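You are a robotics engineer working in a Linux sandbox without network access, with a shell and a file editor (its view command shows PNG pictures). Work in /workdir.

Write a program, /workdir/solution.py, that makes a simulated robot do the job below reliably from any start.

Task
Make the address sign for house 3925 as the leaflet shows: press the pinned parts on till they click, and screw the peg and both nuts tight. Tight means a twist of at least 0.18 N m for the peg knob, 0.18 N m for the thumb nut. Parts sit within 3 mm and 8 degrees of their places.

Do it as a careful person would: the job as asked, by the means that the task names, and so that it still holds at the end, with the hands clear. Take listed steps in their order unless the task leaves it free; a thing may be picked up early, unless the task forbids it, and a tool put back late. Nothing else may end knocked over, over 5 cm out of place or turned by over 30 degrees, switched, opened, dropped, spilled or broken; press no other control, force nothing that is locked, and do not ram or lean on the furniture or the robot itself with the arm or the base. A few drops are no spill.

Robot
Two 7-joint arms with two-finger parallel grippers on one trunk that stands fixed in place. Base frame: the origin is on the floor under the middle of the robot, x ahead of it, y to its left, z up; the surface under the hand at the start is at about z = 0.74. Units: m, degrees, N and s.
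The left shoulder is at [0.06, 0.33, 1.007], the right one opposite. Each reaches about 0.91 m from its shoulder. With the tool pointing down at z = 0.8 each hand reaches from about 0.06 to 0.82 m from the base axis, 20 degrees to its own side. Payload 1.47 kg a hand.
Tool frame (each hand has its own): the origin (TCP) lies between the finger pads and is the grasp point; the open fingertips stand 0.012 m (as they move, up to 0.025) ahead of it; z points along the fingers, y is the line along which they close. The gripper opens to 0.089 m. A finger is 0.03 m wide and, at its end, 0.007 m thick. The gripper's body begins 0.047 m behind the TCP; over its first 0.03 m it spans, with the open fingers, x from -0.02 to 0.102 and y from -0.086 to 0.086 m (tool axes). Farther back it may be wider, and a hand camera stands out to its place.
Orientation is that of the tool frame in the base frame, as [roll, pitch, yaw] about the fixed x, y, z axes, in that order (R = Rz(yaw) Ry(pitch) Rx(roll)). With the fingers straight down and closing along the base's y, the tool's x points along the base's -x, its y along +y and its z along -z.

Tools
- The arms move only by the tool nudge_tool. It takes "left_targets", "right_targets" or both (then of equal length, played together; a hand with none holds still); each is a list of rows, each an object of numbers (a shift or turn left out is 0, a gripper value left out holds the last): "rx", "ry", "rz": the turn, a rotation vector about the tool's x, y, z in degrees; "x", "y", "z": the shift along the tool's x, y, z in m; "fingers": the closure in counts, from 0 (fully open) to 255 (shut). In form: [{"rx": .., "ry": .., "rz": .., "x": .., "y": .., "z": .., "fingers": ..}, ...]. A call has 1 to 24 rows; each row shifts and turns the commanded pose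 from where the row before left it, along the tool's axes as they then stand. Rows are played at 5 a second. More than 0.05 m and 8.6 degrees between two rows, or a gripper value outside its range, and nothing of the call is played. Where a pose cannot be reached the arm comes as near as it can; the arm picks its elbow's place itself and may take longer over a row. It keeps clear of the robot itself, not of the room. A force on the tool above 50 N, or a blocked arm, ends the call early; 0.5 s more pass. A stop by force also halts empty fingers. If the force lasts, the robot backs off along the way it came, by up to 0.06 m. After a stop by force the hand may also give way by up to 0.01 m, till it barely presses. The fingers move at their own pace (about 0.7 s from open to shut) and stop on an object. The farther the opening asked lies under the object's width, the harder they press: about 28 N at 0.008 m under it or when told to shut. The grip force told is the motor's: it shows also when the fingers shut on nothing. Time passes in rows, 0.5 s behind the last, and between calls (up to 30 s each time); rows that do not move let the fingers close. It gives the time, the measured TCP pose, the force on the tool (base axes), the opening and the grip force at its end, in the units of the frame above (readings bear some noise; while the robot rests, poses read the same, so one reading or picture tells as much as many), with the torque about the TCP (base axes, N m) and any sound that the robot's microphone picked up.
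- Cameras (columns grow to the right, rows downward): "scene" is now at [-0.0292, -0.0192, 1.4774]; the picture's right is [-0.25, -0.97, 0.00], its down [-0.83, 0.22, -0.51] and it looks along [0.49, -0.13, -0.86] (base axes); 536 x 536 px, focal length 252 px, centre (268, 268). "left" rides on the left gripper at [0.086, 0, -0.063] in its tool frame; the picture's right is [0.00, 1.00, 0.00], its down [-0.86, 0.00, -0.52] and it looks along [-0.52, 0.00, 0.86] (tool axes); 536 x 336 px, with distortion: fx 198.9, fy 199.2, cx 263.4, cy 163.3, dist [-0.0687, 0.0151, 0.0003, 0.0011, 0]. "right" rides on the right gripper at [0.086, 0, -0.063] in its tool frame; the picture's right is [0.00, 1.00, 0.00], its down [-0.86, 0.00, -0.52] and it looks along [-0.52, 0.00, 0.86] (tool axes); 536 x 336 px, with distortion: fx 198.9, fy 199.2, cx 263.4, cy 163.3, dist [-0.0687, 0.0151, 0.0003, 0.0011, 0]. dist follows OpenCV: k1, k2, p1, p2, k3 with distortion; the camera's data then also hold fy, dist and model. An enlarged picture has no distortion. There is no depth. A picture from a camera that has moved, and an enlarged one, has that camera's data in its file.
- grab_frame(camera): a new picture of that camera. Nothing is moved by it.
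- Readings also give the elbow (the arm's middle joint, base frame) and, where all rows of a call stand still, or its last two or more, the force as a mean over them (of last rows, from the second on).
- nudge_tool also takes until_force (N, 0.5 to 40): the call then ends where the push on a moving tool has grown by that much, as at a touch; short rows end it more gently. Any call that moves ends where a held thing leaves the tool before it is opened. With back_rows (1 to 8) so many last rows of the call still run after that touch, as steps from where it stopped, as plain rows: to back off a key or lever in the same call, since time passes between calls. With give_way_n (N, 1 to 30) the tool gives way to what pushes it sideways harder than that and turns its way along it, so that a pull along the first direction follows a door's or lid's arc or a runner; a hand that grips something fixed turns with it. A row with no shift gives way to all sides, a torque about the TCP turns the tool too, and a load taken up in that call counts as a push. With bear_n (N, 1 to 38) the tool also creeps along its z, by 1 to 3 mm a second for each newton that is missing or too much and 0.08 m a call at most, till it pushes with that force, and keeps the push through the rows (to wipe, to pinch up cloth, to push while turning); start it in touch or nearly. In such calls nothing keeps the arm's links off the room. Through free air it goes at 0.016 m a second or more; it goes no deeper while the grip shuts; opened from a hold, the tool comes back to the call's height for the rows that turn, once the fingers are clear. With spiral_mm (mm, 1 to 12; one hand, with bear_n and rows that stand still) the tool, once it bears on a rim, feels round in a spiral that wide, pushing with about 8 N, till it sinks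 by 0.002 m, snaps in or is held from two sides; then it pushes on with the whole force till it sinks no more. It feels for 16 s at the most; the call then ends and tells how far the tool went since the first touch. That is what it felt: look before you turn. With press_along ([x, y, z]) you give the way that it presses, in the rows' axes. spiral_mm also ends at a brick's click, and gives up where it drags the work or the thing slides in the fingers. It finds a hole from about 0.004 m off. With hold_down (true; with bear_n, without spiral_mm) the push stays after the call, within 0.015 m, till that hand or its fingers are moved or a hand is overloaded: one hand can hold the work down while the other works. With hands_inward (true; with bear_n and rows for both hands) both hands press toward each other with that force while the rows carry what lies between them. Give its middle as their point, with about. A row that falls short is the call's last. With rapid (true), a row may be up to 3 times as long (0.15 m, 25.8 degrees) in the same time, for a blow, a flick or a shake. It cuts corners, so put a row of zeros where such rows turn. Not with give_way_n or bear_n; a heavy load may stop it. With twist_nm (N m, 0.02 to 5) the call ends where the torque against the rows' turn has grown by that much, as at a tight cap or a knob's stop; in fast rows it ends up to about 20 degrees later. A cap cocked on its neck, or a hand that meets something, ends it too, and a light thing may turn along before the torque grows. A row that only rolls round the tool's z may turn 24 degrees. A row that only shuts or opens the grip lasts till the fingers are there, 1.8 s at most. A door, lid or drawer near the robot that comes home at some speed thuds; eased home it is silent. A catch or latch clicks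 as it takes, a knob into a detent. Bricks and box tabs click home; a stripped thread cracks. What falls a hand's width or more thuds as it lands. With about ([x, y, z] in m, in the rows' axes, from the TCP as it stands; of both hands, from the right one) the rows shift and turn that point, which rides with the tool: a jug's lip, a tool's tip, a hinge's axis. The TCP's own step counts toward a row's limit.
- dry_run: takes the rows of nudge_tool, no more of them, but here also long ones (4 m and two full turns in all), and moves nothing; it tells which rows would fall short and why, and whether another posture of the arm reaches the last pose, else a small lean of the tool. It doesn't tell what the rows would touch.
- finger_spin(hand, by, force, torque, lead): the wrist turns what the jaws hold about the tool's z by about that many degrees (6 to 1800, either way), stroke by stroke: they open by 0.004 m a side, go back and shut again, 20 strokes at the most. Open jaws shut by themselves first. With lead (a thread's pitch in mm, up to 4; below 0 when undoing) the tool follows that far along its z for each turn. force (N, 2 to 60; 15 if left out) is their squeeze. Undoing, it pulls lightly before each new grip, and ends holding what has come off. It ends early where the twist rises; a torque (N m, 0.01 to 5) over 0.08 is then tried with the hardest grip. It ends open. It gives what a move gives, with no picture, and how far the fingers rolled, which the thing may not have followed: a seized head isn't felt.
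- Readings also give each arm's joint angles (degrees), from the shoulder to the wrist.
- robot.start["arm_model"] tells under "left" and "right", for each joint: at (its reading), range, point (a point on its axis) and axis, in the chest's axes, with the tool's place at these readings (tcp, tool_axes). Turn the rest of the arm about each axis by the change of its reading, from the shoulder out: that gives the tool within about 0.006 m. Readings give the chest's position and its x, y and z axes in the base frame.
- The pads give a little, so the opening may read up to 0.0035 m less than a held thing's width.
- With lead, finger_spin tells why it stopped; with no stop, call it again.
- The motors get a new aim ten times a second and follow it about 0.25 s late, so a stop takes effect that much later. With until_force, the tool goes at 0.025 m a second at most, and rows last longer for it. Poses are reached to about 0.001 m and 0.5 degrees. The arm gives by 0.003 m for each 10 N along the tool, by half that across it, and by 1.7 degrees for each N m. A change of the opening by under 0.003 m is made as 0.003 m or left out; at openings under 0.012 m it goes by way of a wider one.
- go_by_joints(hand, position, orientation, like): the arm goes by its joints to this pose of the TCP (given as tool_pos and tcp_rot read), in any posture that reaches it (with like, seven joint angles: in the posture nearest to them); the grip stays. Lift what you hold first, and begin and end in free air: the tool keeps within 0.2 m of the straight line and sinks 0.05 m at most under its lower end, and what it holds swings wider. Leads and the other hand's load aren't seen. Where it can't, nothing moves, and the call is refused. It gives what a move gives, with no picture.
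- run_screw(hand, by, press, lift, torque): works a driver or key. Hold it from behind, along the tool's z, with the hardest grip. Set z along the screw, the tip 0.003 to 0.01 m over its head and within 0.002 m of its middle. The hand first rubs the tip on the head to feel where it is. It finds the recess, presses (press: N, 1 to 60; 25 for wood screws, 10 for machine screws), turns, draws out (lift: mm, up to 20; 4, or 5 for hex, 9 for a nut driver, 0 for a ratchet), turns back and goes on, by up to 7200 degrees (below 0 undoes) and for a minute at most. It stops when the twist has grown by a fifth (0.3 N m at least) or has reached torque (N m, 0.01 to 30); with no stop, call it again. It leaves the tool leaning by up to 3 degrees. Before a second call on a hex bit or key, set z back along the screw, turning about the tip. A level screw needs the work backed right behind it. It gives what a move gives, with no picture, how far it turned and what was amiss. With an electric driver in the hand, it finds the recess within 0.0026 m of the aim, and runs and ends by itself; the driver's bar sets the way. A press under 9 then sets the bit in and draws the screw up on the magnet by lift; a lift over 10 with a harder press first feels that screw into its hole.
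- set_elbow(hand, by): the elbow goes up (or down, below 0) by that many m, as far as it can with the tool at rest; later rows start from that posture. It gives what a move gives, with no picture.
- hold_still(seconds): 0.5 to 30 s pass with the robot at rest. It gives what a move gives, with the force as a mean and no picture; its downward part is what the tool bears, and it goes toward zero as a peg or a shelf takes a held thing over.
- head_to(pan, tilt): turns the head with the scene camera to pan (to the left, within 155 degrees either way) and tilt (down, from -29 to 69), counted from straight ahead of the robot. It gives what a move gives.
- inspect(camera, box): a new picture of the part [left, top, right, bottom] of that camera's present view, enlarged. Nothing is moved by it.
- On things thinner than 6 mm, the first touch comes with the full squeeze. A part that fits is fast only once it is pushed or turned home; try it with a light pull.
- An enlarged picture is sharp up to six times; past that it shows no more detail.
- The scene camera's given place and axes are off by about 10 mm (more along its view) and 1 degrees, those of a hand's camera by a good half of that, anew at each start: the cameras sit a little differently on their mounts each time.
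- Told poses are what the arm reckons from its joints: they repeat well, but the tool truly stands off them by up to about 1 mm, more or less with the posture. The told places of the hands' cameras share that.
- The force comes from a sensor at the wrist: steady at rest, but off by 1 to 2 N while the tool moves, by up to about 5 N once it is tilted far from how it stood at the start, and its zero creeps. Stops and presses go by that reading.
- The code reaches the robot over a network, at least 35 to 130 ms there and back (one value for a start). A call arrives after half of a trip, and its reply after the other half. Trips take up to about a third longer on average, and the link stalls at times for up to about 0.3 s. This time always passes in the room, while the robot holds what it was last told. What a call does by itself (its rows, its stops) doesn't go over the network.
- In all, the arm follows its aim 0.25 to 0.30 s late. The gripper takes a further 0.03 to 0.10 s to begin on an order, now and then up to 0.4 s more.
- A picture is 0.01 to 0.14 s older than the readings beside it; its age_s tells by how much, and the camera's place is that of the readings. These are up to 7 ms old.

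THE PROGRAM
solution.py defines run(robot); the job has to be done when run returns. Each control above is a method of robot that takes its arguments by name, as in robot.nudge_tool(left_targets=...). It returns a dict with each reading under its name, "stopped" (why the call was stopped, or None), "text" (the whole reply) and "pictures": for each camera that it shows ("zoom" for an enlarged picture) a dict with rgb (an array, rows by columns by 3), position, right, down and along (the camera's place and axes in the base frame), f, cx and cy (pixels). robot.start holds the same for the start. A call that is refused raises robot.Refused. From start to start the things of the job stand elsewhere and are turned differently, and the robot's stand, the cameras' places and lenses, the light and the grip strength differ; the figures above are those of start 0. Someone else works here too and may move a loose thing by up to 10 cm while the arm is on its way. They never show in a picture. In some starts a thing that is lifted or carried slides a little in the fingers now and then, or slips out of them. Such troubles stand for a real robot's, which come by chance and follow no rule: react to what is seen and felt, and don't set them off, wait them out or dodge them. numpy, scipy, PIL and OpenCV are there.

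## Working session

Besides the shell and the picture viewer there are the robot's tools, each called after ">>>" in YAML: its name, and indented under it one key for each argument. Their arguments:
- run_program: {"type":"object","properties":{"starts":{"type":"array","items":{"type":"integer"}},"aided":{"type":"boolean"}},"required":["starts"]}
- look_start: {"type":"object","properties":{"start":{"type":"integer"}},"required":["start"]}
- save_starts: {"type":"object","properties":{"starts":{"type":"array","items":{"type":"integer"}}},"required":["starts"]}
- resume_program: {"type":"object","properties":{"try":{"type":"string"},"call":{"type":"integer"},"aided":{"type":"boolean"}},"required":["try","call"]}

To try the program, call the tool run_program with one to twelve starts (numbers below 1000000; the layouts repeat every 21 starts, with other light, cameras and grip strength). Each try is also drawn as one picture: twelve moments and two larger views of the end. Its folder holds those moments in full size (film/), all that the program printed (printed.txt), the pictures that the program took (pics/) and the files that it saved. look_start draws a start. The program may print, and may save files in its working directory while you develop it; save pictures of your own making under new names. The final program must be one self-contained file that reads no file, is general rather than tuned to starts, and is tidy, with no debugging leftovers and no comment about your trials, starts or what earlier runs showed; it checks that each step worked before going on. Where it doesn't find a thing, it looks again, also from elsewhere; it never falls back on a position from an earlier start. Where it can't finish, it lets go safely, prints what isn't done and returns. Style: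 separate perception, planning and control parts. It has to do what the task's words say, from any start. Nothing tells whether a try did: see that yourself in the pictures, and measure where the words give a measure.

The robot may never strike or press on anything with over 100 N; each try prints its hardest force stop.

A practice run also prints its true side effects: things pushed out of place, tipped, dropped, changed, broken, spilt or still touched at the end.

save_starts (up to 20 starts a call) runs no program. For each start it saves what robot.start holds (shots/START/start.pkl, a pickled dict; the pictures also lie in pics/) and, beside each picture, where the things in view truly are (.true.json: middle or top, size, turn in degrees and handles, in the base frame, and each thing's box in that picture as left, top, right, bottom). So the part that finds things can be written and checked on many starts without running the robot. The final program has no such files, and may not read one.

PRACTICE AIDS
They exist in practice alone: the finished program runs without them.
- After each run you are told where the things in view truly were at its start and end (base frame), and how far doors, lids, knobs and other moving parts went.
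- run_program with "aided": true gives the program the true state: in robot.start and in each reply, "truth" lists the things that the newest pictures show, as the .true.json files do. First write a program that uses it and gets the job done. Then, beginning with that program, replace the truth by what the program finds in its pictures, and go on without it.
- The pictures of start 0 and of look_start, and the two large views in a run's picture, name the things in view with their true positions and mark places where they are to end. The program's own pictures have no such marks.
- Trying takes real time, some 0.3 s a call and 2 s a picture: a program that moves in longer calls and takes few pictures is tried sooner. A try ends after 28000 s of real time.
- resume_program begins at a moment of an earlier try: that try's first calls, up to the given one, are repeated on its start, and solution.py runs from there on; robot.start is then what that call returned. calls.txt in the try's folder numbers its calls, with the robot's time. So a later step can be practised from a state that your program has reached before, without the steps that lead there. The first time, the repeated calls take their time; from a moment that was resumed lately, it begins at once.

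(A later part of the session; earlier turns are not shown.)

>>> run_program:
  starts: [3,15,5,14,16,0,1,4]

```text
start 3: the program crashed; ended at 181 s after 96 calls; force stops 0; side effects: none; picture: runs/015_start3/film.png
truly, at the start (base frame, m): lantern ornament middle [0.513, 0.255, 0.765], turned -52.0 degrees; hanger batten middle [0.373, 0.206, 0.76], turned -30.0 degrees; planter frame middle [0.603, -0.57, 0.787], turned 34.0 degrees; planter slat middle [0.413, -0.218, 0.759], turned 15.0 degrees; planter slat middle [0.412, -0.465, 0.759], turned 0.0 degrees; digit five middle [0.459, 0.046, 0.76], turned -132.0 degrees; digit three middle [0.489, -0.059, 0.76], turned -160.0 degrees; digit two middle [0.485, -0.134, 0.76], turned -90.0 degrees; digit nine middle [0.485, -0.231, 0.76], turned -90.0 degrees; wooden daisy middle [0.482, -0.325, 0.762], turned -90.0 degrees; wooden daisy middle [0.482, -0.405, 0.762], turned -90.0 degrees; wooden daisy middle [0.487, -0.518, 0.762], turned 87.0 degrees; peg knob middle [0.374, 0.06, 0.771], turned 176.0 degrees; thumb nut middle [0.369, -0.032, 0.764], turned -79.0 degrees; thumb nut middle [0.516, 0.14, 0.764], turned 14.0 degrees; project board middle [0.54, -0.13, 0.751], turned -90.0 degrees
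truly, at the end (base frame, m): lantern ornament middle [0.513, 0.255, 0.765], turned -52.0 degrees; hanger batten middle [0.373, 0.206, 0.76], turned -30.0 degrees; planter frame middle [0.603, -0.57, 0.787], turned 34.0 degrees; planter slat middle [0.413, -0.218, 0.759], turned 15.0 degrees; planter slat middle [0.412, -0.465, 0.759], turned 0.0 degrees; digit five middle [0.459, 0.046, 0.76], turned -132.0 degrees; digit three middle [0.489, -0.059, 0.76], turned -160.0 degrees; digit two middle [0.485, -0.134, 0.76], turned -90.0 degrees; digit nine middle [0.485, -0.231, 0.76], turned -90.0 degrees; wooden daisy middle [0.482, -0.325, 0.762], turned -90.0 degrees; wooden daisy middle [0.482, -0.405, 0.762], turned -90.0 degrees; wooden daisy middle [0.487, -0.518, 0.762], turned 87.0 degrees; peg knob middle [0.374, 0.06, 0.771], turned 176.0 degrees; thumb nut middle [0.369, -0.032, 0.764], turned -79.0 degrees; thumb nut middle [0.444, 0.174, 0.764], turned 11.0 degrees; project board middle [0.54, -0.13, 0.751], turned -90.0 degrees
sabotage near thumb nut it is not in the fingers
sim 181 s, real 381 s
Traceback (most recent call last):
  File "solution.py", line 2088, in run
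    try: _run(robot)
         ~~~~^^^^^^^
  File "solution.py", line 2009, in run
    build(scout, parts)
    ~~~~~^^^^^^^^^^^^^^
  File "solution.py", line 2030, in build
    bench.doubtful.add(p); scout.locate(p,parts)
                           ~~~~~~~~~~~~^^^^^^^^^
  File "solution.py", line 1722, in locate
    if part in bench.doubtful and not self.examine(part, apply(bench.poses[part], part.shape.middle)):
                                                               ~~~~~~~~~~~^^^^^^
KeyError: Part(name='near thumb nut', shape=<<run_path>.Shape object at 0x7fc19271d950>, colour='brass', face=14, symmetry=24, seat=(-52, 287, 22), depth=6, pinches=[(0, 0, 4, 0, 26), (0, 0, 4, 15, 26), (0, 0, 4, 30, 26), (0, 0, 4, 45, 26), (0, 0, 4, 60, 26), (0, 0, 4, 75, 26), (0, 0, 4, 90, 26), (0, 0, 4, 105, 26), (0, 0, 4, 120, 26), (0, 0, 4, 135, 26), (0, 0, 4, 150, 26), (0, 0, 4, 165, 26)], pushes=(), threaded=True, reversible=False, base=Part(name='hanger batten', shape=<<run_path>.Shape object at 0x7fc192f3ae40>, colour='brown', face=10, symmetry=1, seat=(0, 287, 12), depth=16, pinches=[(0, 0, 2, 0, 28), (-41, 0, 2, 0, 28), (41, 0, 2, 0, 28)], pushes=(), threaded=False, reversible=True, base=None))

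start 15: the program ran to its end; ended at 1115 s after 425 calls; force stops 0; side effects: none; picture: runs/015_start15/film.png
truly, at the start (base frame, m): lantern ornament middle [0.39, 0.279, 0.765], turned -90.0 degrees; hanger batten middle [0.311, 0.27, 0.76], turned -180.0 degrees; planter frame middle [0.555, -0.475, 0.787], turned 73.0 degrees; planter slat middle [0.312, -0.18, 0.759], turned 0.0 degrees; planter slat middle [0.312, -0.365, 0.759], turned 0.0 degrees; digit five middle [0.386, 0.16, 0.76], turned -90.0 degrees; digit three middle [0.386, 0.063, 0.76], turned -90.0 degrees; digit two middle [0.383, -0.056, 0.76], turned 176.0 degrees; digit nine middle [0.385, -0.131, 0.76], turned -90.0 degrees; wooden daisy middle [0.393, -0.235, 0.762], turned 24.0 degrees; wooden daisy middle [0.382, -0.305, 0.762], turned -90.0 degrees; wooden daisy middle [0.435, -0.498, 0.747], turned -174.0 degrees; peg knob middle [0.284, 0.027, 0.771], turned -124.0 degrees; thumb nut middle [0.301, 0.077, 0.764], turned -102.0 degrees; thumb nut middle [0.268, -0.051, 0.764], turned -106.0 degrees; project board middle [0.44, -0.03, 0.751], turned -90.0 degrees
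truly, at the end (base frame, m): lantern ornament middle [0.524, 0.183, 0.777], turned -90.0 degrees; hanger batten middle [0.525, 0.279, 0.772], turned -90.0 degrees; planter frame middle [0.526, -0.293, 0.799], turned -90.0 degrees; planter slat middle [0.526, -0.272, 0.828], turned -90.0 degrees; planter slat middle [0.526, -0.314, 0.828], turned 90.0 degrees; digit five middle [0.526, -0.128, 0.773], turned -90.0 degrees; digit three middle [0.525, 0.094, 0.773], turned -90.0 degrees; digit two middle [0.525, -0.054, 0.773], turned -90.0 degrees; digit nine middle [0.525, 0.02, 0.773], turned -90.0 degrees; wooden daisy middle [0.526, -0.194, 0.774], turned 18.0 degrees; wooden daisy middle [0.575, -0.211, 0.774], turned -53.0 degrees; wooden daisy middle [0.477, -0.211, 0.774], turned -162.0 degrees; peg knob middle [0.524, 0.219, 0.789], turned 35.0 degrees; thumb nut middle [0.576, 0.263, 0.786], turned 60.0 degrees; thumb nut middle [0.472, 0.263, 0.786], turned 56.0 degrees
The sign is complete.
sim 1115 s, real 1916 s

start 5: the program ran to its end; ended at 1221 s after 563 calls; force stops 0; side effects: none; picture: runs/015_start5/film.png
truly, at the start (base frame, m): lantern ornament middle [0.54, 0.279, 0.765], turned -90.0 degrees; hanger batten middle [0.461, 0.27, 0.76], turned -180.0 degrees; planter frame middle [0.702, -0.45, 0.787], turned -8.0 degrees; planter slat middle [0.462, -0.18, 0.759], turned 0.0 degrees; planter slat middle [0.445, -0.436, 0.759], turned -147.0 degrees; digit five middle [0.536, 0.16, 0.76], turned -90.0 degrees; digit three middle [0.553, 0.07, 0.76], turned 121.0 degrees; digit two middle [0.496, -0.064, 0.76], turned 5.0 degrees; digit nine middle [0.535, -0.131, 0.76], turned -90.0 degrees; wooden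 daisy middle [0.532, -0.225, 0.762], turned -90.0 degrees; wooden daisy middle [0.511, -0.313, 0.762], turned 163.0 degrees; wooden daisy middle [0.54, -0.483, 0.756], turned 167.0 degrees; peg knob middle [0.462, 0.13, 0.771], turned -90.0 degrees; thumb nut middle [0.462, 0.06, 0.764], turned -90.0 degrees; thumb nut middle [0.419, -0.011, 0.764], turned -160.0 degrees; project board middle [0.59, -0.03, 0.751], turned -90.0 degrees
truly, at the end (base frame, m): lantern ornament middle [0.54, 0.279, 0.765], turned -90.0 degrees; hanger batten middle [0.461, 0.27, 0.76], turned -180.0 degrees; planter frame middle [0.676, -0.294, 0.799], turned -90.0 degrees; planter slat middle [0.676, -0.273, 0.828], turned -90.0 degrees; planter slat middle [0.676, -0.315, 0.828], turned -90.0 degrees; digit five middle [0.536, 0.16, 0.76], turned -90.0 degrees; digit three middle [0.553, 0.07, 0.76], turned 121.0 degrees; digit two middle [0.496, -0.064, 0.76], turned 5.0 degrees; digit nine middle [0.535, -0.131, 0.76], turned -90.0 degrees; wooden daisy middle [0.532, -0.225, 0.762], turned -90.0 degrees; wooden daisy middle [0.511, -0.313, 0.762], turned 163.0 degrees; wooden daisy middle [0.534, -0.389, 0.775], turned 179.0 degrees; peg knob middle [0.462, 0.13, 0.771], turned -90.0 degrees; thumb nut middle [0.462, 0.06, 0.764], turned -90.0 degrees; thumb nut middle [0.419, -0.011, 0.764], turned -160.0 degrees
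yellow daisy: it has been moved
yellow daisy: it has been moved
yellow daisy: it is not in the fingers
Not done: yellow daisy, orange daisy, pink daisy, digit three, digit nine, digit two, digit five, lantern, peg knob, hanger batten, near thumb nut, far thumb nut.
sim 1221 s, real 1776 s

start 14: the program ran to its end; ended at 1303 s after 588 calls; force stops 0; side effects: none; picture: runs/015_start14/film.png
truly, at the start (base frame, m): lantern ornament middle [0.44, 0.229, 0.765], turned -90.0 degrees; hanger batten middle [0.361, 0.22, 0.76], turned -180.0 degrees; planter frame middle [0.59, -0.536, 0.785], turned 0.0 degrees; planter slat middle [0.362, -0.23, 0.759], turned 0.0 degrees; planter slat middle [0.353, -0.446, 0.759], turned -15.0 degrees; digit five middle [0.436, 0.11, 0.76], turned -90.0 degrees; digit three middle [0.417, 0.003, 0.76], turned -85.0 degrees; digit two middle [0.439, -0.095, 0.76], turned -19.0 degrees; digit nine middle [0.435, -0.181, 0.76], turned -90.0 degrees; wooden daisy middle [0.432, -0.275, 0.762], turned -90.0 degrees; wooden daisy middle [0.432, -0.355, 0.762], turned -90.0 degrees; wooden daisy middle [0.57, -0.414, 0.762], turned -176.0 degrees; peg knob middle [0.318, 0.005, 0.771], turned 11.0 degrees; thumb nut middle [0.354, 0.089, 0.764], turned -2.0 degrees; thumb nut middle [0.319, -0.052, 0.764], turned -6.0 degrees; project board middle [0.49, -0.08, 0.751], turned -90.0 degrees
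truly, at the end (base frame, m): lantern ornament middle [0.44, 0.229, 0.765], turned -90.0 degrees; hanger batten middle [0.361, 0.22, 0.76], turned -180.0 degrees; planter frame middle [0.576, -0.344, 0.799], turned -90.0 degrees; planter slat middle [0.576, -0.323, 0.828], turned 90.0 degrees; planter slat middle [0.576, -0.365, 0.828], turned -90.0 degrees; digit five middle [0.436, 0.11, 0.76], turned -90.0 degrees; digit three middle [0.417, 0.003, 0.76], turned -85.0 degrees; digit two middle [0.439, -0.095, 0.76], turned -19.0 degrees; digit nine middle [0.435, -0.181, 0.76], turned -90.0 degrees; wooden daisy middle [0.432, -0.275, 0.762], turned -90.0 degrees; wooden daisy middle [0.432, -0.355, 0.762], turned -90.0 degrees; wooden daisy middle [0.439, -0.436, 0.762], turned 53.0 degrees; peg knob middle [0.318, 0.005, 0.771], turned 11.0 degrees; thumb nut middle [0.354, 0.089, 0.764], turned -2.0 degrees; thumb nut middle [0.319, -0.052, 0.764], turned -6.0 degrees
Not done: yellow daisy, orange daisy, pink daisy, digit three, digit nine, digit two, digit five, lantern, peg knob, hanger batten, near thumb nut, far thumb nut.
sim 1303 s, real 1872 s

start 16: the program ran to its end; ended at 1131 s after 438 calls; force stops 0; side effects: none; picture: runs/015_start16/film.png
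truly, at the start (base frame, m): lantern ornament middle [0.44, 0.179, 0.765], turned -90.0 degrees; hanger batten middle [0.317, 0.248, 0.76], turned 12.0 degrees; planter frame middle [0.556, -0.536, 0.787], turned 70.0 degrees; planter slat middle [0.362, -0.28, 0.759], turned 0.0 degrees; planter slat middle [0.338, -0.543, 0.759], turned -161.0 degrees; digit five middle [0.436, 0.06, 0.76], turned -90.0 degrees; digit three middle [0.435, -0.047, 0.76], turned -10.0 degrees; digit two middle [0.435, -0.134, 0.76], turned -90.0 degrees; digit nine middle [0.435, -0.231, 0.76], turned -90.0 degrees; wooden daisy middle [0.432, -0.325, 0.762], turned -90.0 degrees; wooden daisy middle [0.391, -0.41, 0.762], turned 75.0 degrees; wooden daisy middle [0.431, -0.547, 0.762], turned 76.0 degrees; peg knob middle [0.348, 0.071, 0.771], turned -127.0 degrees; thumb nut middle [0.35, -0.041, 0.764], turned -33.0 degrees; thumb nut middle [0.317, -0.115, 0.764], turned -12.0 degrees; project board middle [0.49, -0.13, 0.751], turned -90.0 degrees
truly, at the end (base frame, m): lantern ornament middle [0.576, 0.081, 0.777], turned -90.0 degrees; hanger batten middle [0.575, 0.178, 0.772], turned -90.0 degrees; planter frame middle [0.576, -0.394, 0.799], turned -90.0 degrees; planter slat middle [0.576, -0.373, 0.828], turned -90.0 degrees; planter slat middle [0.576, -0.415, 0.828], turned -89.0 degrees; digit five middle [0.576, -0.229, 0.773], turned -90.0 degrees; digit three middle [0.576, -0.008, 0.773], turned -90.0 degrees; digit two middle [0.576, -0.156, 0.773], turned -90.0 degrees; digit nine middle [0.575, -0.082, 0.773], turned -90.0 degrees; wooden daisy middle [0.576, -0.295, 0.774], turned -90.0 degrees; wooden daisy middle [0.625, -0.312, 0.774], turned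 90.0 degrees; wooden daisy middle [0.527, -0.313, 0.774], turned 90.0 degrees; peg knob middle [0.575, 0.118, 0.789], turned 35.0 degrees; thumb nut middle [0.627, 0.162, 0.786], turned 123.0 degrees; thumb nut middle [0.523, 0.161, 0.786], turned 154.0 degrees
The sign is complete.
sim 1131 s, real 1983 s

start 0: the program ran to its end; ended at 1289 s after 596 calls; force stops 0; side effects: none; picture: runs/015_start0/film.png
truly, at the start (base frame, m): lantern ornament middle [0.49, 0.179, 0.765], turned -90.0 degrees; hanger batten middle [0.411, 0.17, 0.76], turned -180.0 degrees; planter frame middle [0.582, -0.593, 0.784], turned 18.0 degrees; planter slat middle [0.409, -0.24, 0.759], turned -22.0 degrees; planter slat middle [0.424, -0.478, 0.759], turned 3.0 degrees; digit five middle [0.486, 0.06, 0.76], turned -90.0 degrees; digit three middle [0.486, -0.037, 0.76], turned -90.0 degrees; digit two middle [0.485, -0.134, 0.76], turned -90.0 degrees; digit nine middle [0.485, -0.231, 0.76], turned -90.0 degrees; wooden daisy middle [0.482, -0.325, 0.762], turned -90.0 degrees; wooden daisy middle [0.482, -0.405, 0.762], turned -90.0 degrees; wooden daisy middle [0.482, -0.485, 0.762], turned -90.0 degrees; peg knob middle [0.393, 0.05, 0.771], turned -49.0 degrees; thumb nut middle [0.419, -0.066, 0.764], turned 73.0 degrees; thumb nut middle [0.354, -0.032, 0.752], turned -54.0 degrees; project board middle [0.54, -0.13, 0.751], turned -90.0 degrees
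truly, at the end (base frame, m): lantern ornament middle [0.49, 0.179, 0.765], turned -90.0 degrees; hanger batten middle [0.411, 0.17, 0.76], turned -180.0 degrees; planter frame middle [0.626, -0.394, 0.799], turned -90.0 degrees; planter slat middle [0.626, -0.373, 0.828], turned -90.0 degrees; planter slat middle [0.626, -0.415, 0.828], turned 90.0 degrees; digit five middle [0.486, 0.06, 0.76], turned -90.0 degrees; digit three middle [0.486, -0.037, 0.76], turned -90.0 degrees; digit two middle [0.485, -0.134, 0.76], turned -90.0 degrees; digit nine middle [0.485, -0.231, 0.76], turned -90.0 degrees; wooden daisy middle [0.482, -0.325, 0.762], turned -90.0 degrees; wooden daisy middle [0.482, -0.405, 0.762], turned -90.0 degrees; wooden daisy middle [0.425, -0.362, 0.775], turned -1.0 degrees; peg knob middle [0.393, 0.05, 0.771], turned -49.0 degrees; thumb nut middle [0.419, -0.066, 0.764], turned 73.0 degrees; thumb nut middle [0.354, -0.032, 0.752], turned -53.0 degrees
yellow daisy: it is not in the fingers
yellow daisy: it is not in the fingers
yellow daisy: it is not in the fingers
Not done: yellow daisy, orange daisy, pink daisy, digit three, digit nine, digit two, digit five, lantern, peg knob, hanger batten, near thumb nut, far thumb nut.
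sim 1289 s, real 1884 s

start 1: the program ran to its end; ended at 1106 s after 441 calls; force stops 0; side effects: none; picture: runs/015_start1/film.png
truly, at the start (base frame, m): lantern ornament middle [0.418, 0.288, 0.765], turned -170.0 degrees; hanger batten middle [0.311, 0.22, 0.76], turned -180.0 degrees; planter frame middle [0.561, -0.548, 0.783], turned -66.0 degrees; planter slat middle [0.312, -0.23, 0.759], turned 0.0 degrees; planter slat middle [0.312, -0.415, 0.759], turned 0.0 degrees; digit five middle [0.386, 0.11, 0.76], turned -90.0 degrees; digit three middle [0.386, 0.013, 0.76], turned -90.0 degrees; digit two middle [0.385, -0.084, 0.76], turned -90.0 degrees; digit nine middle [0.385, -0.181, 0.76], turned -90.0 degrees; wooden daisy middle [0.368, -0.281, 0.762], turned 3.0 degrees; wooden daisy middle [0.394, -0.355, 0.762], turned -159.0 degrees; wooden daisy middle [0.418, -0.544, 0.747], turned -69.0 degrees; peg knob middle [0.272, 0.075, 0.771], turned -99.0 degrees; thumb nut middle [0.302, -0.008, 0.764], turned 90.0 degrees; thumb nut middle [0.28, -0.107, 0.764], turned 76.0 degrees; project board middle [0.44, -0.08, 0.751], turned -90.0 degrees
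truly, at the end (base frame, m): lantern ornament middle [0.526, 0.132, 0.777], turned -90.0 degrees; hanger batten middle [0.524, 0.229, 0.772], turned -90.0 degrees; planter frame middle [0.526, -0.344, 0.799], turned -90.0 degrees; planter slat middle [0.526, -0.323, 0.828], turned -90.0 degrees; planter slat middle [0.526, -0.365, 0.828], turned -90.0 degrees; digit five middle [0.527, -0.179, 0.773], turned -90.0 degrees; digit three middle [0.526, 0.043, 0.773], turned -90.0 degrees; digit two middle [0.526, -0.105, 0.773], turned -90.0 degrees; digit nine middle [0.526, -0.031, 0.773], turned -90.0 degrees; wooden daisy middle [0.526, -0.245, 0.774], turned 18.0 degrees; wooden daisy middle [0.575, -0.262, 0.774], turned -126.0 degrees; wooden daisy middle [0.477, -0.262, 0.774], turned -54.0 degrees; peg knob middle [0.525, 0.168, 0.789], turned 66.0 degrees; thumb nut middle [0.473, 0.212, 0.786], turned -114.0 degrees; thumb nut middle [0.577, 0.212, 0.786], turned -84.0 degrees
hanger batten: it needs a closer look
The sign is complete.
sim 1106 s, real 2017 s

start 4: the program ran to its end; ended at 1244 s after 512 calls; force stops 0; side effects: none; picture: runs/015_start4/film.png
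truly, at the start (base frame, m): lantern ornament middle [0.54, 0.279, 0.765], turned -90.0 degrees; hanger batten middle [0.453, 0.333, 0.76], turned 174.0 degrees; planter frame middle [0.684, -0.482, 0.785], turned 125.0 degrees; planter slat middle [0.462, -0.18, 0.759], turned 0.0 degrees; planter slat middle [0.462, -0.365, 0.759], turned 0.0 degrees; digit five middle [0.536, 0.16, 0.76], turned -90.0 degrees; digit three middle [0.534, 0.048, 0.76], turned -177.0 degrees; digit two middle [0.504, -0.052, 0.76], turned -29.0 degrees; digit nine middle [0.535, -0.131, 0.76], turned -90.0 degrees; wooden daisy middle [0.532, -0.225, 0.762], turned -90.0 degrees; wooden daisy middle [0.532, -0.305, 0.762], turned -90.0 degrees; wooden daisy middle [0.53, -0.44, 0.762], turned -66.0 degrees; peg knob middle [0.426, 0.163, 0.771], turned 142.0 degrees; thumb nut middle [0.428, -0.066, 0.764], turned -121.0 degrees; thumb nut middle [0.451, 0.078, 0.764], turned 118.0 degrees; project board middle [0.59, -0.03, 0.751], turned -90.0 degrees
truly, at the end (base frame, m): lantern ornament middle [0.675, 0.184, 0.777], turned -90.0 degrees; hanger batten middle [0.675, 0.28, 0.772], turned -90.0 degrees; planter frame middle [0.676, -0.293, 0.799], turned -90.0 degrees; planter slat middle [0.676, -0.272, 0.828], turned -90.0 degrees; planter slat middle [0.676, -0.314, 0.828], turned 90.0 degrees; digit five middle [0.676, -0.128, 0.773], turned -90.0 degrees; digit three middle [0.676, 0.094, 0.773], turned -90.0 degrees; digit two middle [0.675, -0.054, 0.773], turned -90.0 degrees; digit nine middle [0.675, 0.02, 0.773], turned -90.0 degrees; wooden daisy middle [0.675, -0.194, 0.774], turned -88.0 degrees; wooden daisy middle [0.725, -0.211, 0.774], turned -54.0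 degrees; wooden daisy middle [0.627, -0.211, 0.774], turned -54.0 degrees; peg knob middle [0.674, 0.219, 0.789], turned -44.0 degrees; thumb nut middle [0.622, 0.263, 0.786], turned 48.0 degrees; thumb nut middle [0.726, 0.263, 0.786], turned -71.0 degrees
upper slat: it does not click
peg knob: it needs a closer look
The sign is complete.
sim 1244 s, real 2161 s
```

```bash
cd /workdir; for s in 14 0 5; do echo == $s; grep -E 'MOVE yellow|examine|!!|confirm|note yellow' runs/015_start$s/trace.txt | cut -c1-190 | sed -n 1,34p; done
```

```text
== 14
[ 101]    note yellow daisy 0.41 True (570.9 -414.3 754.6) h21.9 t0.7
[ 151]    examine planter frame [12, 13, 14] 0.62 (590.2 -531.7 753.0) h89.3 t7.3
[ 169]    confirm 15 (590.0 -531.3 752.9) h89.4 t7.2 was (590.2 -531.7 753.0) h89.3 t7.3
[ 207]    confirm 17 (352.9 -445.5 754.7) h74.7 t0.3 was (351.5 -444.4 754.3) h74.7 t0.6
[ 242]    confirm 19 (361.5 -230.0 754.6) h89.6 t0.5 was (361.9 -229.0 754.8) h89.8 t0.5
[ 288]    examine yellow daisy [21, 22, 23] 0.87 (569.9 -413.8 762.8) h150.7 t179.8
[ 288] MOVE yellow daisy aside right cost 67.6 slant 52/41 from (569.9 -413.8 762.8) h150.7 t179.8 to (443.2 -439.8 776.7) h-0.4 t87.0
[ 314]    confirm 24 (570.1 -413.5 762.9) h121.4 t178.7 was (569.9 -413.8 762.8) h150.7 t179.8
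[ 356]    examine yellow daisy [25, 26, 27] 0.72 (432.4 -435.4 774.1) h-91.5 t90.0
[ 356] MOVE yellow daisy aside right cost 20.8 slant 42/40 from (432.4 -435.4 774.1) h-91.5 t90.0 to (439.1 -435.5 759.2) h71.6 t12.0
[ 379]    confirm 28 (432.1 -435.2 773.4) h-91.3 t90.0 was (432.4 -435.4 774.1) h-91.5 t90.0
[ 421]    examine yellow daisy [29, 30, 31] 0.82 (439.5 -437.4 763.3) h-164.8 t179.9
[ 421] MOVE yellow daisy aside right cost 66.6 slant 35/61 from (439.5 -437.4 763.3) h-164.8 t179.9 to (439.0 -441.1 776.3) h-0.4 t84.0
[ 450]    confirm 32 (439.2 -437.0 762.9) h-80.7 t179.7 was (439.5 -437.4 763.3) h-164.8 t179.9
[ 494]    examine yellow daisy [33, 34, 35] 0.68 (433.4 -430.4 773.7) h-16.6 t90.1
[ 494] MOVE yellow daisy aside right cost 21.0 slant 42/52 from (433.4 -430.4 773.7) h-16.6 t90.1 to (439.1 -434.0 761.1) h143.6 t0.0
[ 521]    confirm 36 (433.5 -428.7 773.7) h-17.0 t89.8 was (433.4 -430.4 773.7) h-16.6 t90.1
[ 564]    examine yellow daisy [37, 38, 39] 0.74 (439.5 -434.9 763.4) h-153.0 t179.9
[ 564] MOVE yellow daisy aside right cost 66.6 slant 35/61 from (439.5 -434.9 763.4) h-153.0 t179.9 to (439.0 -441.1 776.3) h-0.4 t84.0
[ 594]    confirm 40 (439.3 -434.5 763.2) h-100.2 t179.8 was (439.5 -434.9 763.4) h-153.0 t179.9
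[ 637]    examine yellow daisy [41, 42, 43] 0.71 (433.1 -429.8 773.9) h-17.5 t90.0
[ 637] MOVE yellow daisy aside right cost 21.0 slant 41/52 from (433.1 -429.8 773.9) h-17.5 t90.0 to (439.1 -434.0 761.1) h143.6 t0.0
[ 669]    confirm 44 (433.1 -428.3 774.0) h-17.4 t90.2 was (433.1 -429.8 773.9) h-17.5 t90.0
[ 712]    examine yellow daisy [45, 46, 47] 0.74 (439.6 -435.2 763.2) h38.3 t179.9
[ 712] MOVE yellow daisy aside right cost 68.0 slant 35/61 from (439.6 -435.2 763.2) h38.3 t179.9 to (434.9 -439.7 779.8) h-0.4 t84.0
[ 748]    confirm 48 (438.9 -434.6 763.0) h-26.1 t179.8 was (439.6 -435.2 763.2) h38.3 t179.9
[ 790]    examine yellow daisy [49, 50, 51] 0.75 (436.3 -426.3 774.2) h162.6 t89.9
[ 790] MOVE yellow daisy aside right cost 21.0 slant 41/52 from (436.3 -426.3 774.2) h162.6 t89.9 to (439.1 -434.0 761.1) h-0.4 t0.0
[ 822]    confirm 52 (436.6 -425.9 773.7) h162.6 t89.9 was (436.3 -426.3 774.2) h162.6 t89.9
[ 866]    examine yellow daisy [53, 54, 55] 0.77 (439.3 -434.6 762.9) h-118.2 t179.9
[ 866] MOVE yellow daisy aside right cost 68.0 slant 35/61 from (439.3 -434.6 762.9) h-118.2 t179.9 to (434.9 -439.7 779.8) h-0.4 t84.0
[ 898]    confirm 56 (438.5 -434.1 763.1) h-33.3 t179.8 was (439.3 -434.6 762.9) h-118.2 t179.9
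[ 939]    examine yellow daisy [57, 58, 59] 0.77 (445.0 -435.8 774.2) h52.1 t90.0
[ 939] MOVE yellow daisy aside right cost 20.9 slant 41/52 from (445.0 -435.8 774.2) h52.1 t90.0 to (439.1 -434.0 761.1) h-72.4 t0.0
== 0
[ 101]    note yellow daisy 0.65 True (481.7 -485.0 754.7) h0.1 t1.0
[ 149]    examine planter frame [12, 13, 14] 0.65 (582.0 -588.3 752.2) h108.6 t8.4
[ 168]    confirm 15 (582.0 -588.4 752.4) h108.6 t8.4 was (582.0 -588.3 752.2) h108.6 t8.4
[ 204]    confirm 17 (423.6 -477.9 754.8) h93.0 t0.2 was (423.5 -478.3 754.6) h93.0 t0.1
[ 238]    confirm 19 (408.9 -240.2 754.9) h67.9 t0.2 was (409.1 -240.6 755.7) h68.0 t0.4
[ 262] MOVE yellow daisy final right cost 3.4 slant 1/0 from (481.7 -485.0 754.7) h0.1 t1.0 to (575.8 -312.0 766.6) h-0.0 t0.0
[ 274]    confirm 21 (481.8 -484.7 754.1) h0.1 t0.4 was (481.7 -485.0 754.7) h0.1 t1.0
[ 279] !! yellow daisy: it is not in the fingers
[ 301]    note yellow daisy 0.62 True (426.7 -476.6 755.5) h5.2 t0.3
[ 353]    examine yellow daisy [26, 27, 28] 0.83 (427.0 -476.4 763.6) h94.9 t179.9
[ 353] MOVE yellow daisy aside right cost 66.3 slant 35/61 from (427.0 -476.4 763.6) h94.9 t179.9 to (419.7 -452.1 776.2) h144.0 t84.0
[ 378]    confirm 29 (426.4 -478.0 763.2) h57.0 t179.8 was (427.0 -476.4 763.6) h94.9 t179.9
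[ 414]    examine yellow daisy [30, 31, 32] 0.71 (426.3 -440.7 774.7) h-160.5 t89.9
[ 414] MOVE yellow daisy aside right cost 19.5 slant 41/40 from (426.3 -440.7 774.7) h-160.5 t89.9 to (419.7 -443.5 759.1) h-144.0 t12.0
[ 441]    confirm 33 (425.8 -440.1 773.3) h-160.5 t90.0 was (426.3 -440.7 774.7) h-160.5 t89.9
[ 476]    examine yellow daisy [34, 35, 36] 0.79 (419.4 -441.3 763.8) h-149.1 t179.9
[ 476] MOVE yellow daisy aside right cost 66.3 slant 35/61 from (419.4 -441.3 763.8) h-149.1 t179.9 to (419.7 -452.1 776.0) h-144.0 t84.0
[ 505]    confirm 37 (420.4 -442.0 763.2) h-86.1 t179.8 was (419.4 -441.3 763.8) h-149.1 t179.9
[ 543]    examine yellow daisy [38, 39, 40] 0.64 (425.5 -442.8 774.4) h-164.8 t90.2
[ 543] MOVE yellow daisy aside right cost 19.5 slant 42/40 from (425.5 -442.8 774.4) h-164.8 t90.2 to (419.7 -443.5 759.1) h-144.0 t12.0
[ 572]    confirm 41 (424.8 -442.2 773.7) h-165.2 t90.0 was (425.5 -442.8 774.4) h-164.8 t90.2
[ 607]    examine yellow daisy [42, 43, 44] 0.74 (419.4 -442.8 763.8) h-170.2 t179.7
[ 607] MOVE yellow daisy aside right cost 66.3 slant 35/61 from (419.4 -442.8 763.8) h-170.2 t179.7 to (419.7 -452.1 776.0) h-144.0 t84.0
[ 638]    confirm 45 (420.0 -443.5 763.1) h-87.0 t179.9 was (419.4 -442.8 763.8) h-170.2 t179.7
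[ 676]    examine yellow daisy [46, 47, 48] 0.74 (427.0 -442.1 774.8) h-164.0 t89.9
[ 676] MOVE yellow daisy aside right cost 19.4 slant 41/40 from (427.0 -442.1 774.8) h-164.0 t89.9 to (419.7 -443.5 759.1) h-144.0 t12.0
[ 708]    confirm 49 (426.2 -441.5 773.7) h-164.4 t90.1 was (427.0 -442.1 774.8) h-164.0 t89.9
[ 743]    examine yellow daisy [50, 51, 52] 0.79 (418.0 -442.3 763.6) h-165.0 t180.0
[ 743] MOVE yellow daisy aside right cost 66.3 slant 35/61 from (418.0 -442.3 763.6) h-165.0 t180.0 to (419.7 -452.1 776.0) h-144.0 t84.0
[ 775]    confirm 53 (418.8 -443.1 763.1) h-44.5 t179.9 was (418.0 -442.3 763.6) h-165.0 t180.0
[ 783] !! yellow daisy: it is not in the fingers
[ 804]    note yellow daisy 0.61 True (405.5 -427.0 755.0) h26.3 t0.8
[ 856]    examine yellow daisy [58, 59, 60] 0.77 (405.9 -427.0 764.0) h131.5 t179.9
[ 856] MOVE yellow daisy aside right cost 66.2 slant 35/61 from (405.9 -427.0 764.0) h131.5 t179.9 to (419.7 -452.1 776.2) h144.0 t84.0
== 5
[ 100]    note yellow daisy 0.52 False (539.9 -479.1 749.2) h3.5 t28.2
[ 140]    confirm 12 (702.2 -449.0 754.7) h82.6 t0.3 was (702.2 -448.7 754.9) h82.4 t0.1
[ 175]    confirm 14 (445.0 -435.5 754.9) h123.5 t0.2 was (444.6 -436.0 753.9) h123.3 t0.6
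[ 207]    confirm 16 (462.0 -179.1 755.0) h90.1 t0.5 was (462.0 -180.1 756.4) h90.0 t1.1
[ 254]    examine yellow daisy [18, 19, 20] 0.81 (540.2 -483.4 757.5) h177.1 t152.2
[ 254] MOVE yellow daisy aside right cost 45.0 slant 24/62 from (540.2 -483.4 757.5) h177.1 t152.2 to (536.4 -429.6 776.6) h144.1 t66.0
[ 286]    confirm 21 (540.1 -483.9 756.8) h177.5 t152.5 was (540.2 -483.4 757.5) h177.1 t152.2
[ 324]    examine yellow daisy [22, 23, 24] 0.83 (528.1 -443.1 769.2) h-138.2 t179.9
[ 324] MOVE yellow daisy aside right cost 53.2 slant 52/62 from (528.1 -443.1 769.2) h-138.2 t179.9 to (536.4 -429.6 778.3) h-71.9 t66.0
[ 351]    confirm 25 (529.0 -441.8 769.0) h54.6 t179.7 was (528.1 -443.1 769.2) h-138.2 t179.9
[ 394]    examine yellow daisy [26, 27, 28] 0.74 (527.5 -439.6 763.7) h-22.7 t179.9
[ 394] MOVE yellow daisy aside right cost 64.3 slant 52/41 from (527.5 -439.6 763.7) h-22.7 t179.9 to (546.9 -422.1 776.6) h0.1 t87.0
[ 420]    note yellow daisy 0.53 False (527.4 -440.1 764.0) h-8.0 t170.3
[ 420] !! yellow daisy: it has been moved
[ 442]    examine yellow daisy [30, 31, 32] 0.83 (527.4 -439.8 763.5) h20.8 t179.9
[ 442] MOVE yellow daisy aside right cost 64.3 slant 52/41 from (527.4 -439.8 763.5) h20.8 t179.9 to (546.9 -422.1 776.6) h0.1 t87.0
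[ 468]    note yellow daisy 0.54 False (528.0 -440.0 762.1) h-17.3 t169.8
[ 468] !! yellow daisy: it has been moved
[ 490]    examine yellow daisy [34, 35, 36] 0.75 (527.4 -439.6 763.5) h-43.7 t179.8
[ 490] MOVE yellow daisy aside right cost 65.9 slant 35/61 from (527.4 -439.6 763.5) h-43.7 t179.8 to (540.2 -431.4 776.0) h-143.9 t84.0
[ 518]    confirm 37 (528.1 -440.8 763.0) h14.4 t179.8 was (527.4 -439.6 763.5) h-43.7 t179.8
[ 557]    examine yellow daisy [38, 39, 40] 0.71 (545.5 -420.6 774.5) h162.1 t90.1
[ 557] MOVE yellow daisy aside right cost 19.6 slant 42/40 from (545.5 -420.6 774.5) h162.1 t90.1 to (540.1 -385.8 759.0) h0.1 t12.0
[ 586]    confirm 41 (545.4 -420.1 773.7) h161.8 t90.1 was (545.5 -420.6 774.5) h162.1 t90.1
[ 626]    examine yellow daisy [42, 43, 44] 0.76 (539.8 -387.3 763.5) h175.9 t179.9
[ 626] MOVE yellow daisy aside right cost 65.9 slant 35/61 from (539.8 -387.3 763.5) h175.9 t179.9 to (540.1 -391.4 776.0) h-143.9 t84.0
[ 658]    confirm 45 (540.5 -388.3 762.9) h26.8 t179.8 was (539.8 -387.3 763.5) h175.9 t179.9
[ 666] !! yellow daisy: it is not in the fingers
[ 688]    note yellow daisy 0.59 True (519.4 -356.5 756.1) h27.9 t0.5
[ 740]    examine yellow daisy [50, 51, 52] 0.80 (519.4 -356.3 763.6) h-164.1 t179.7
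[ 740] MOVE yellow daisy aside right cost 66.1 slant 35/61 from (519.4 -356.3 763.6) h-164.1 t179.7 to (536.0 -390.0 776.5) h144.1 t84.0
[ 773]    confirm 53 (519.9 -357.0 763.3) h31.8 t179.8 was (519.4 -356.3 763.6) h-164.1 t179.7
[ 812]    examine yellow daisy [54, 55, 56] 0.73 (537.2 -377.7 774.6) h56.7 t90.0
[ 812] MOVE yellow daisy aside right cost 20.6 slant 42/52 from (537.2 -377.7 774.6) h56.7 t90.0 to (540.1 -384.3 761.0) h-71.9 t0.0
```

```bash
cd /workdir; wc -l src/*.py; ls runs | tail -20
```

```text
  100 src/00_head.py
  172 src/10_shape.py
   69 src/11_kit.py
   73 src/12_parts.py
  196 src/20_view.py
   40 src/22_calib.py
  119 src/24_find.py
  130 src/25_bench.py
  167 src/26_locate.py
  128 src/40_kin.py
  263 src/45_plan.py
  149 src/60_arm.py
  151 src/70_scout.py
  215 src/80_fitter.py
   46 src/90_main.py
 2018 total
010_start3
010_start4
010_start5
010_start6
010_start7
011_start3
012_start3
013_start3
014_start13
014_start15
014_start18
014_start2
015_start0
015_start1
015_start14
015_start15
015_start16
015_start3
015_start4
015_start5
```

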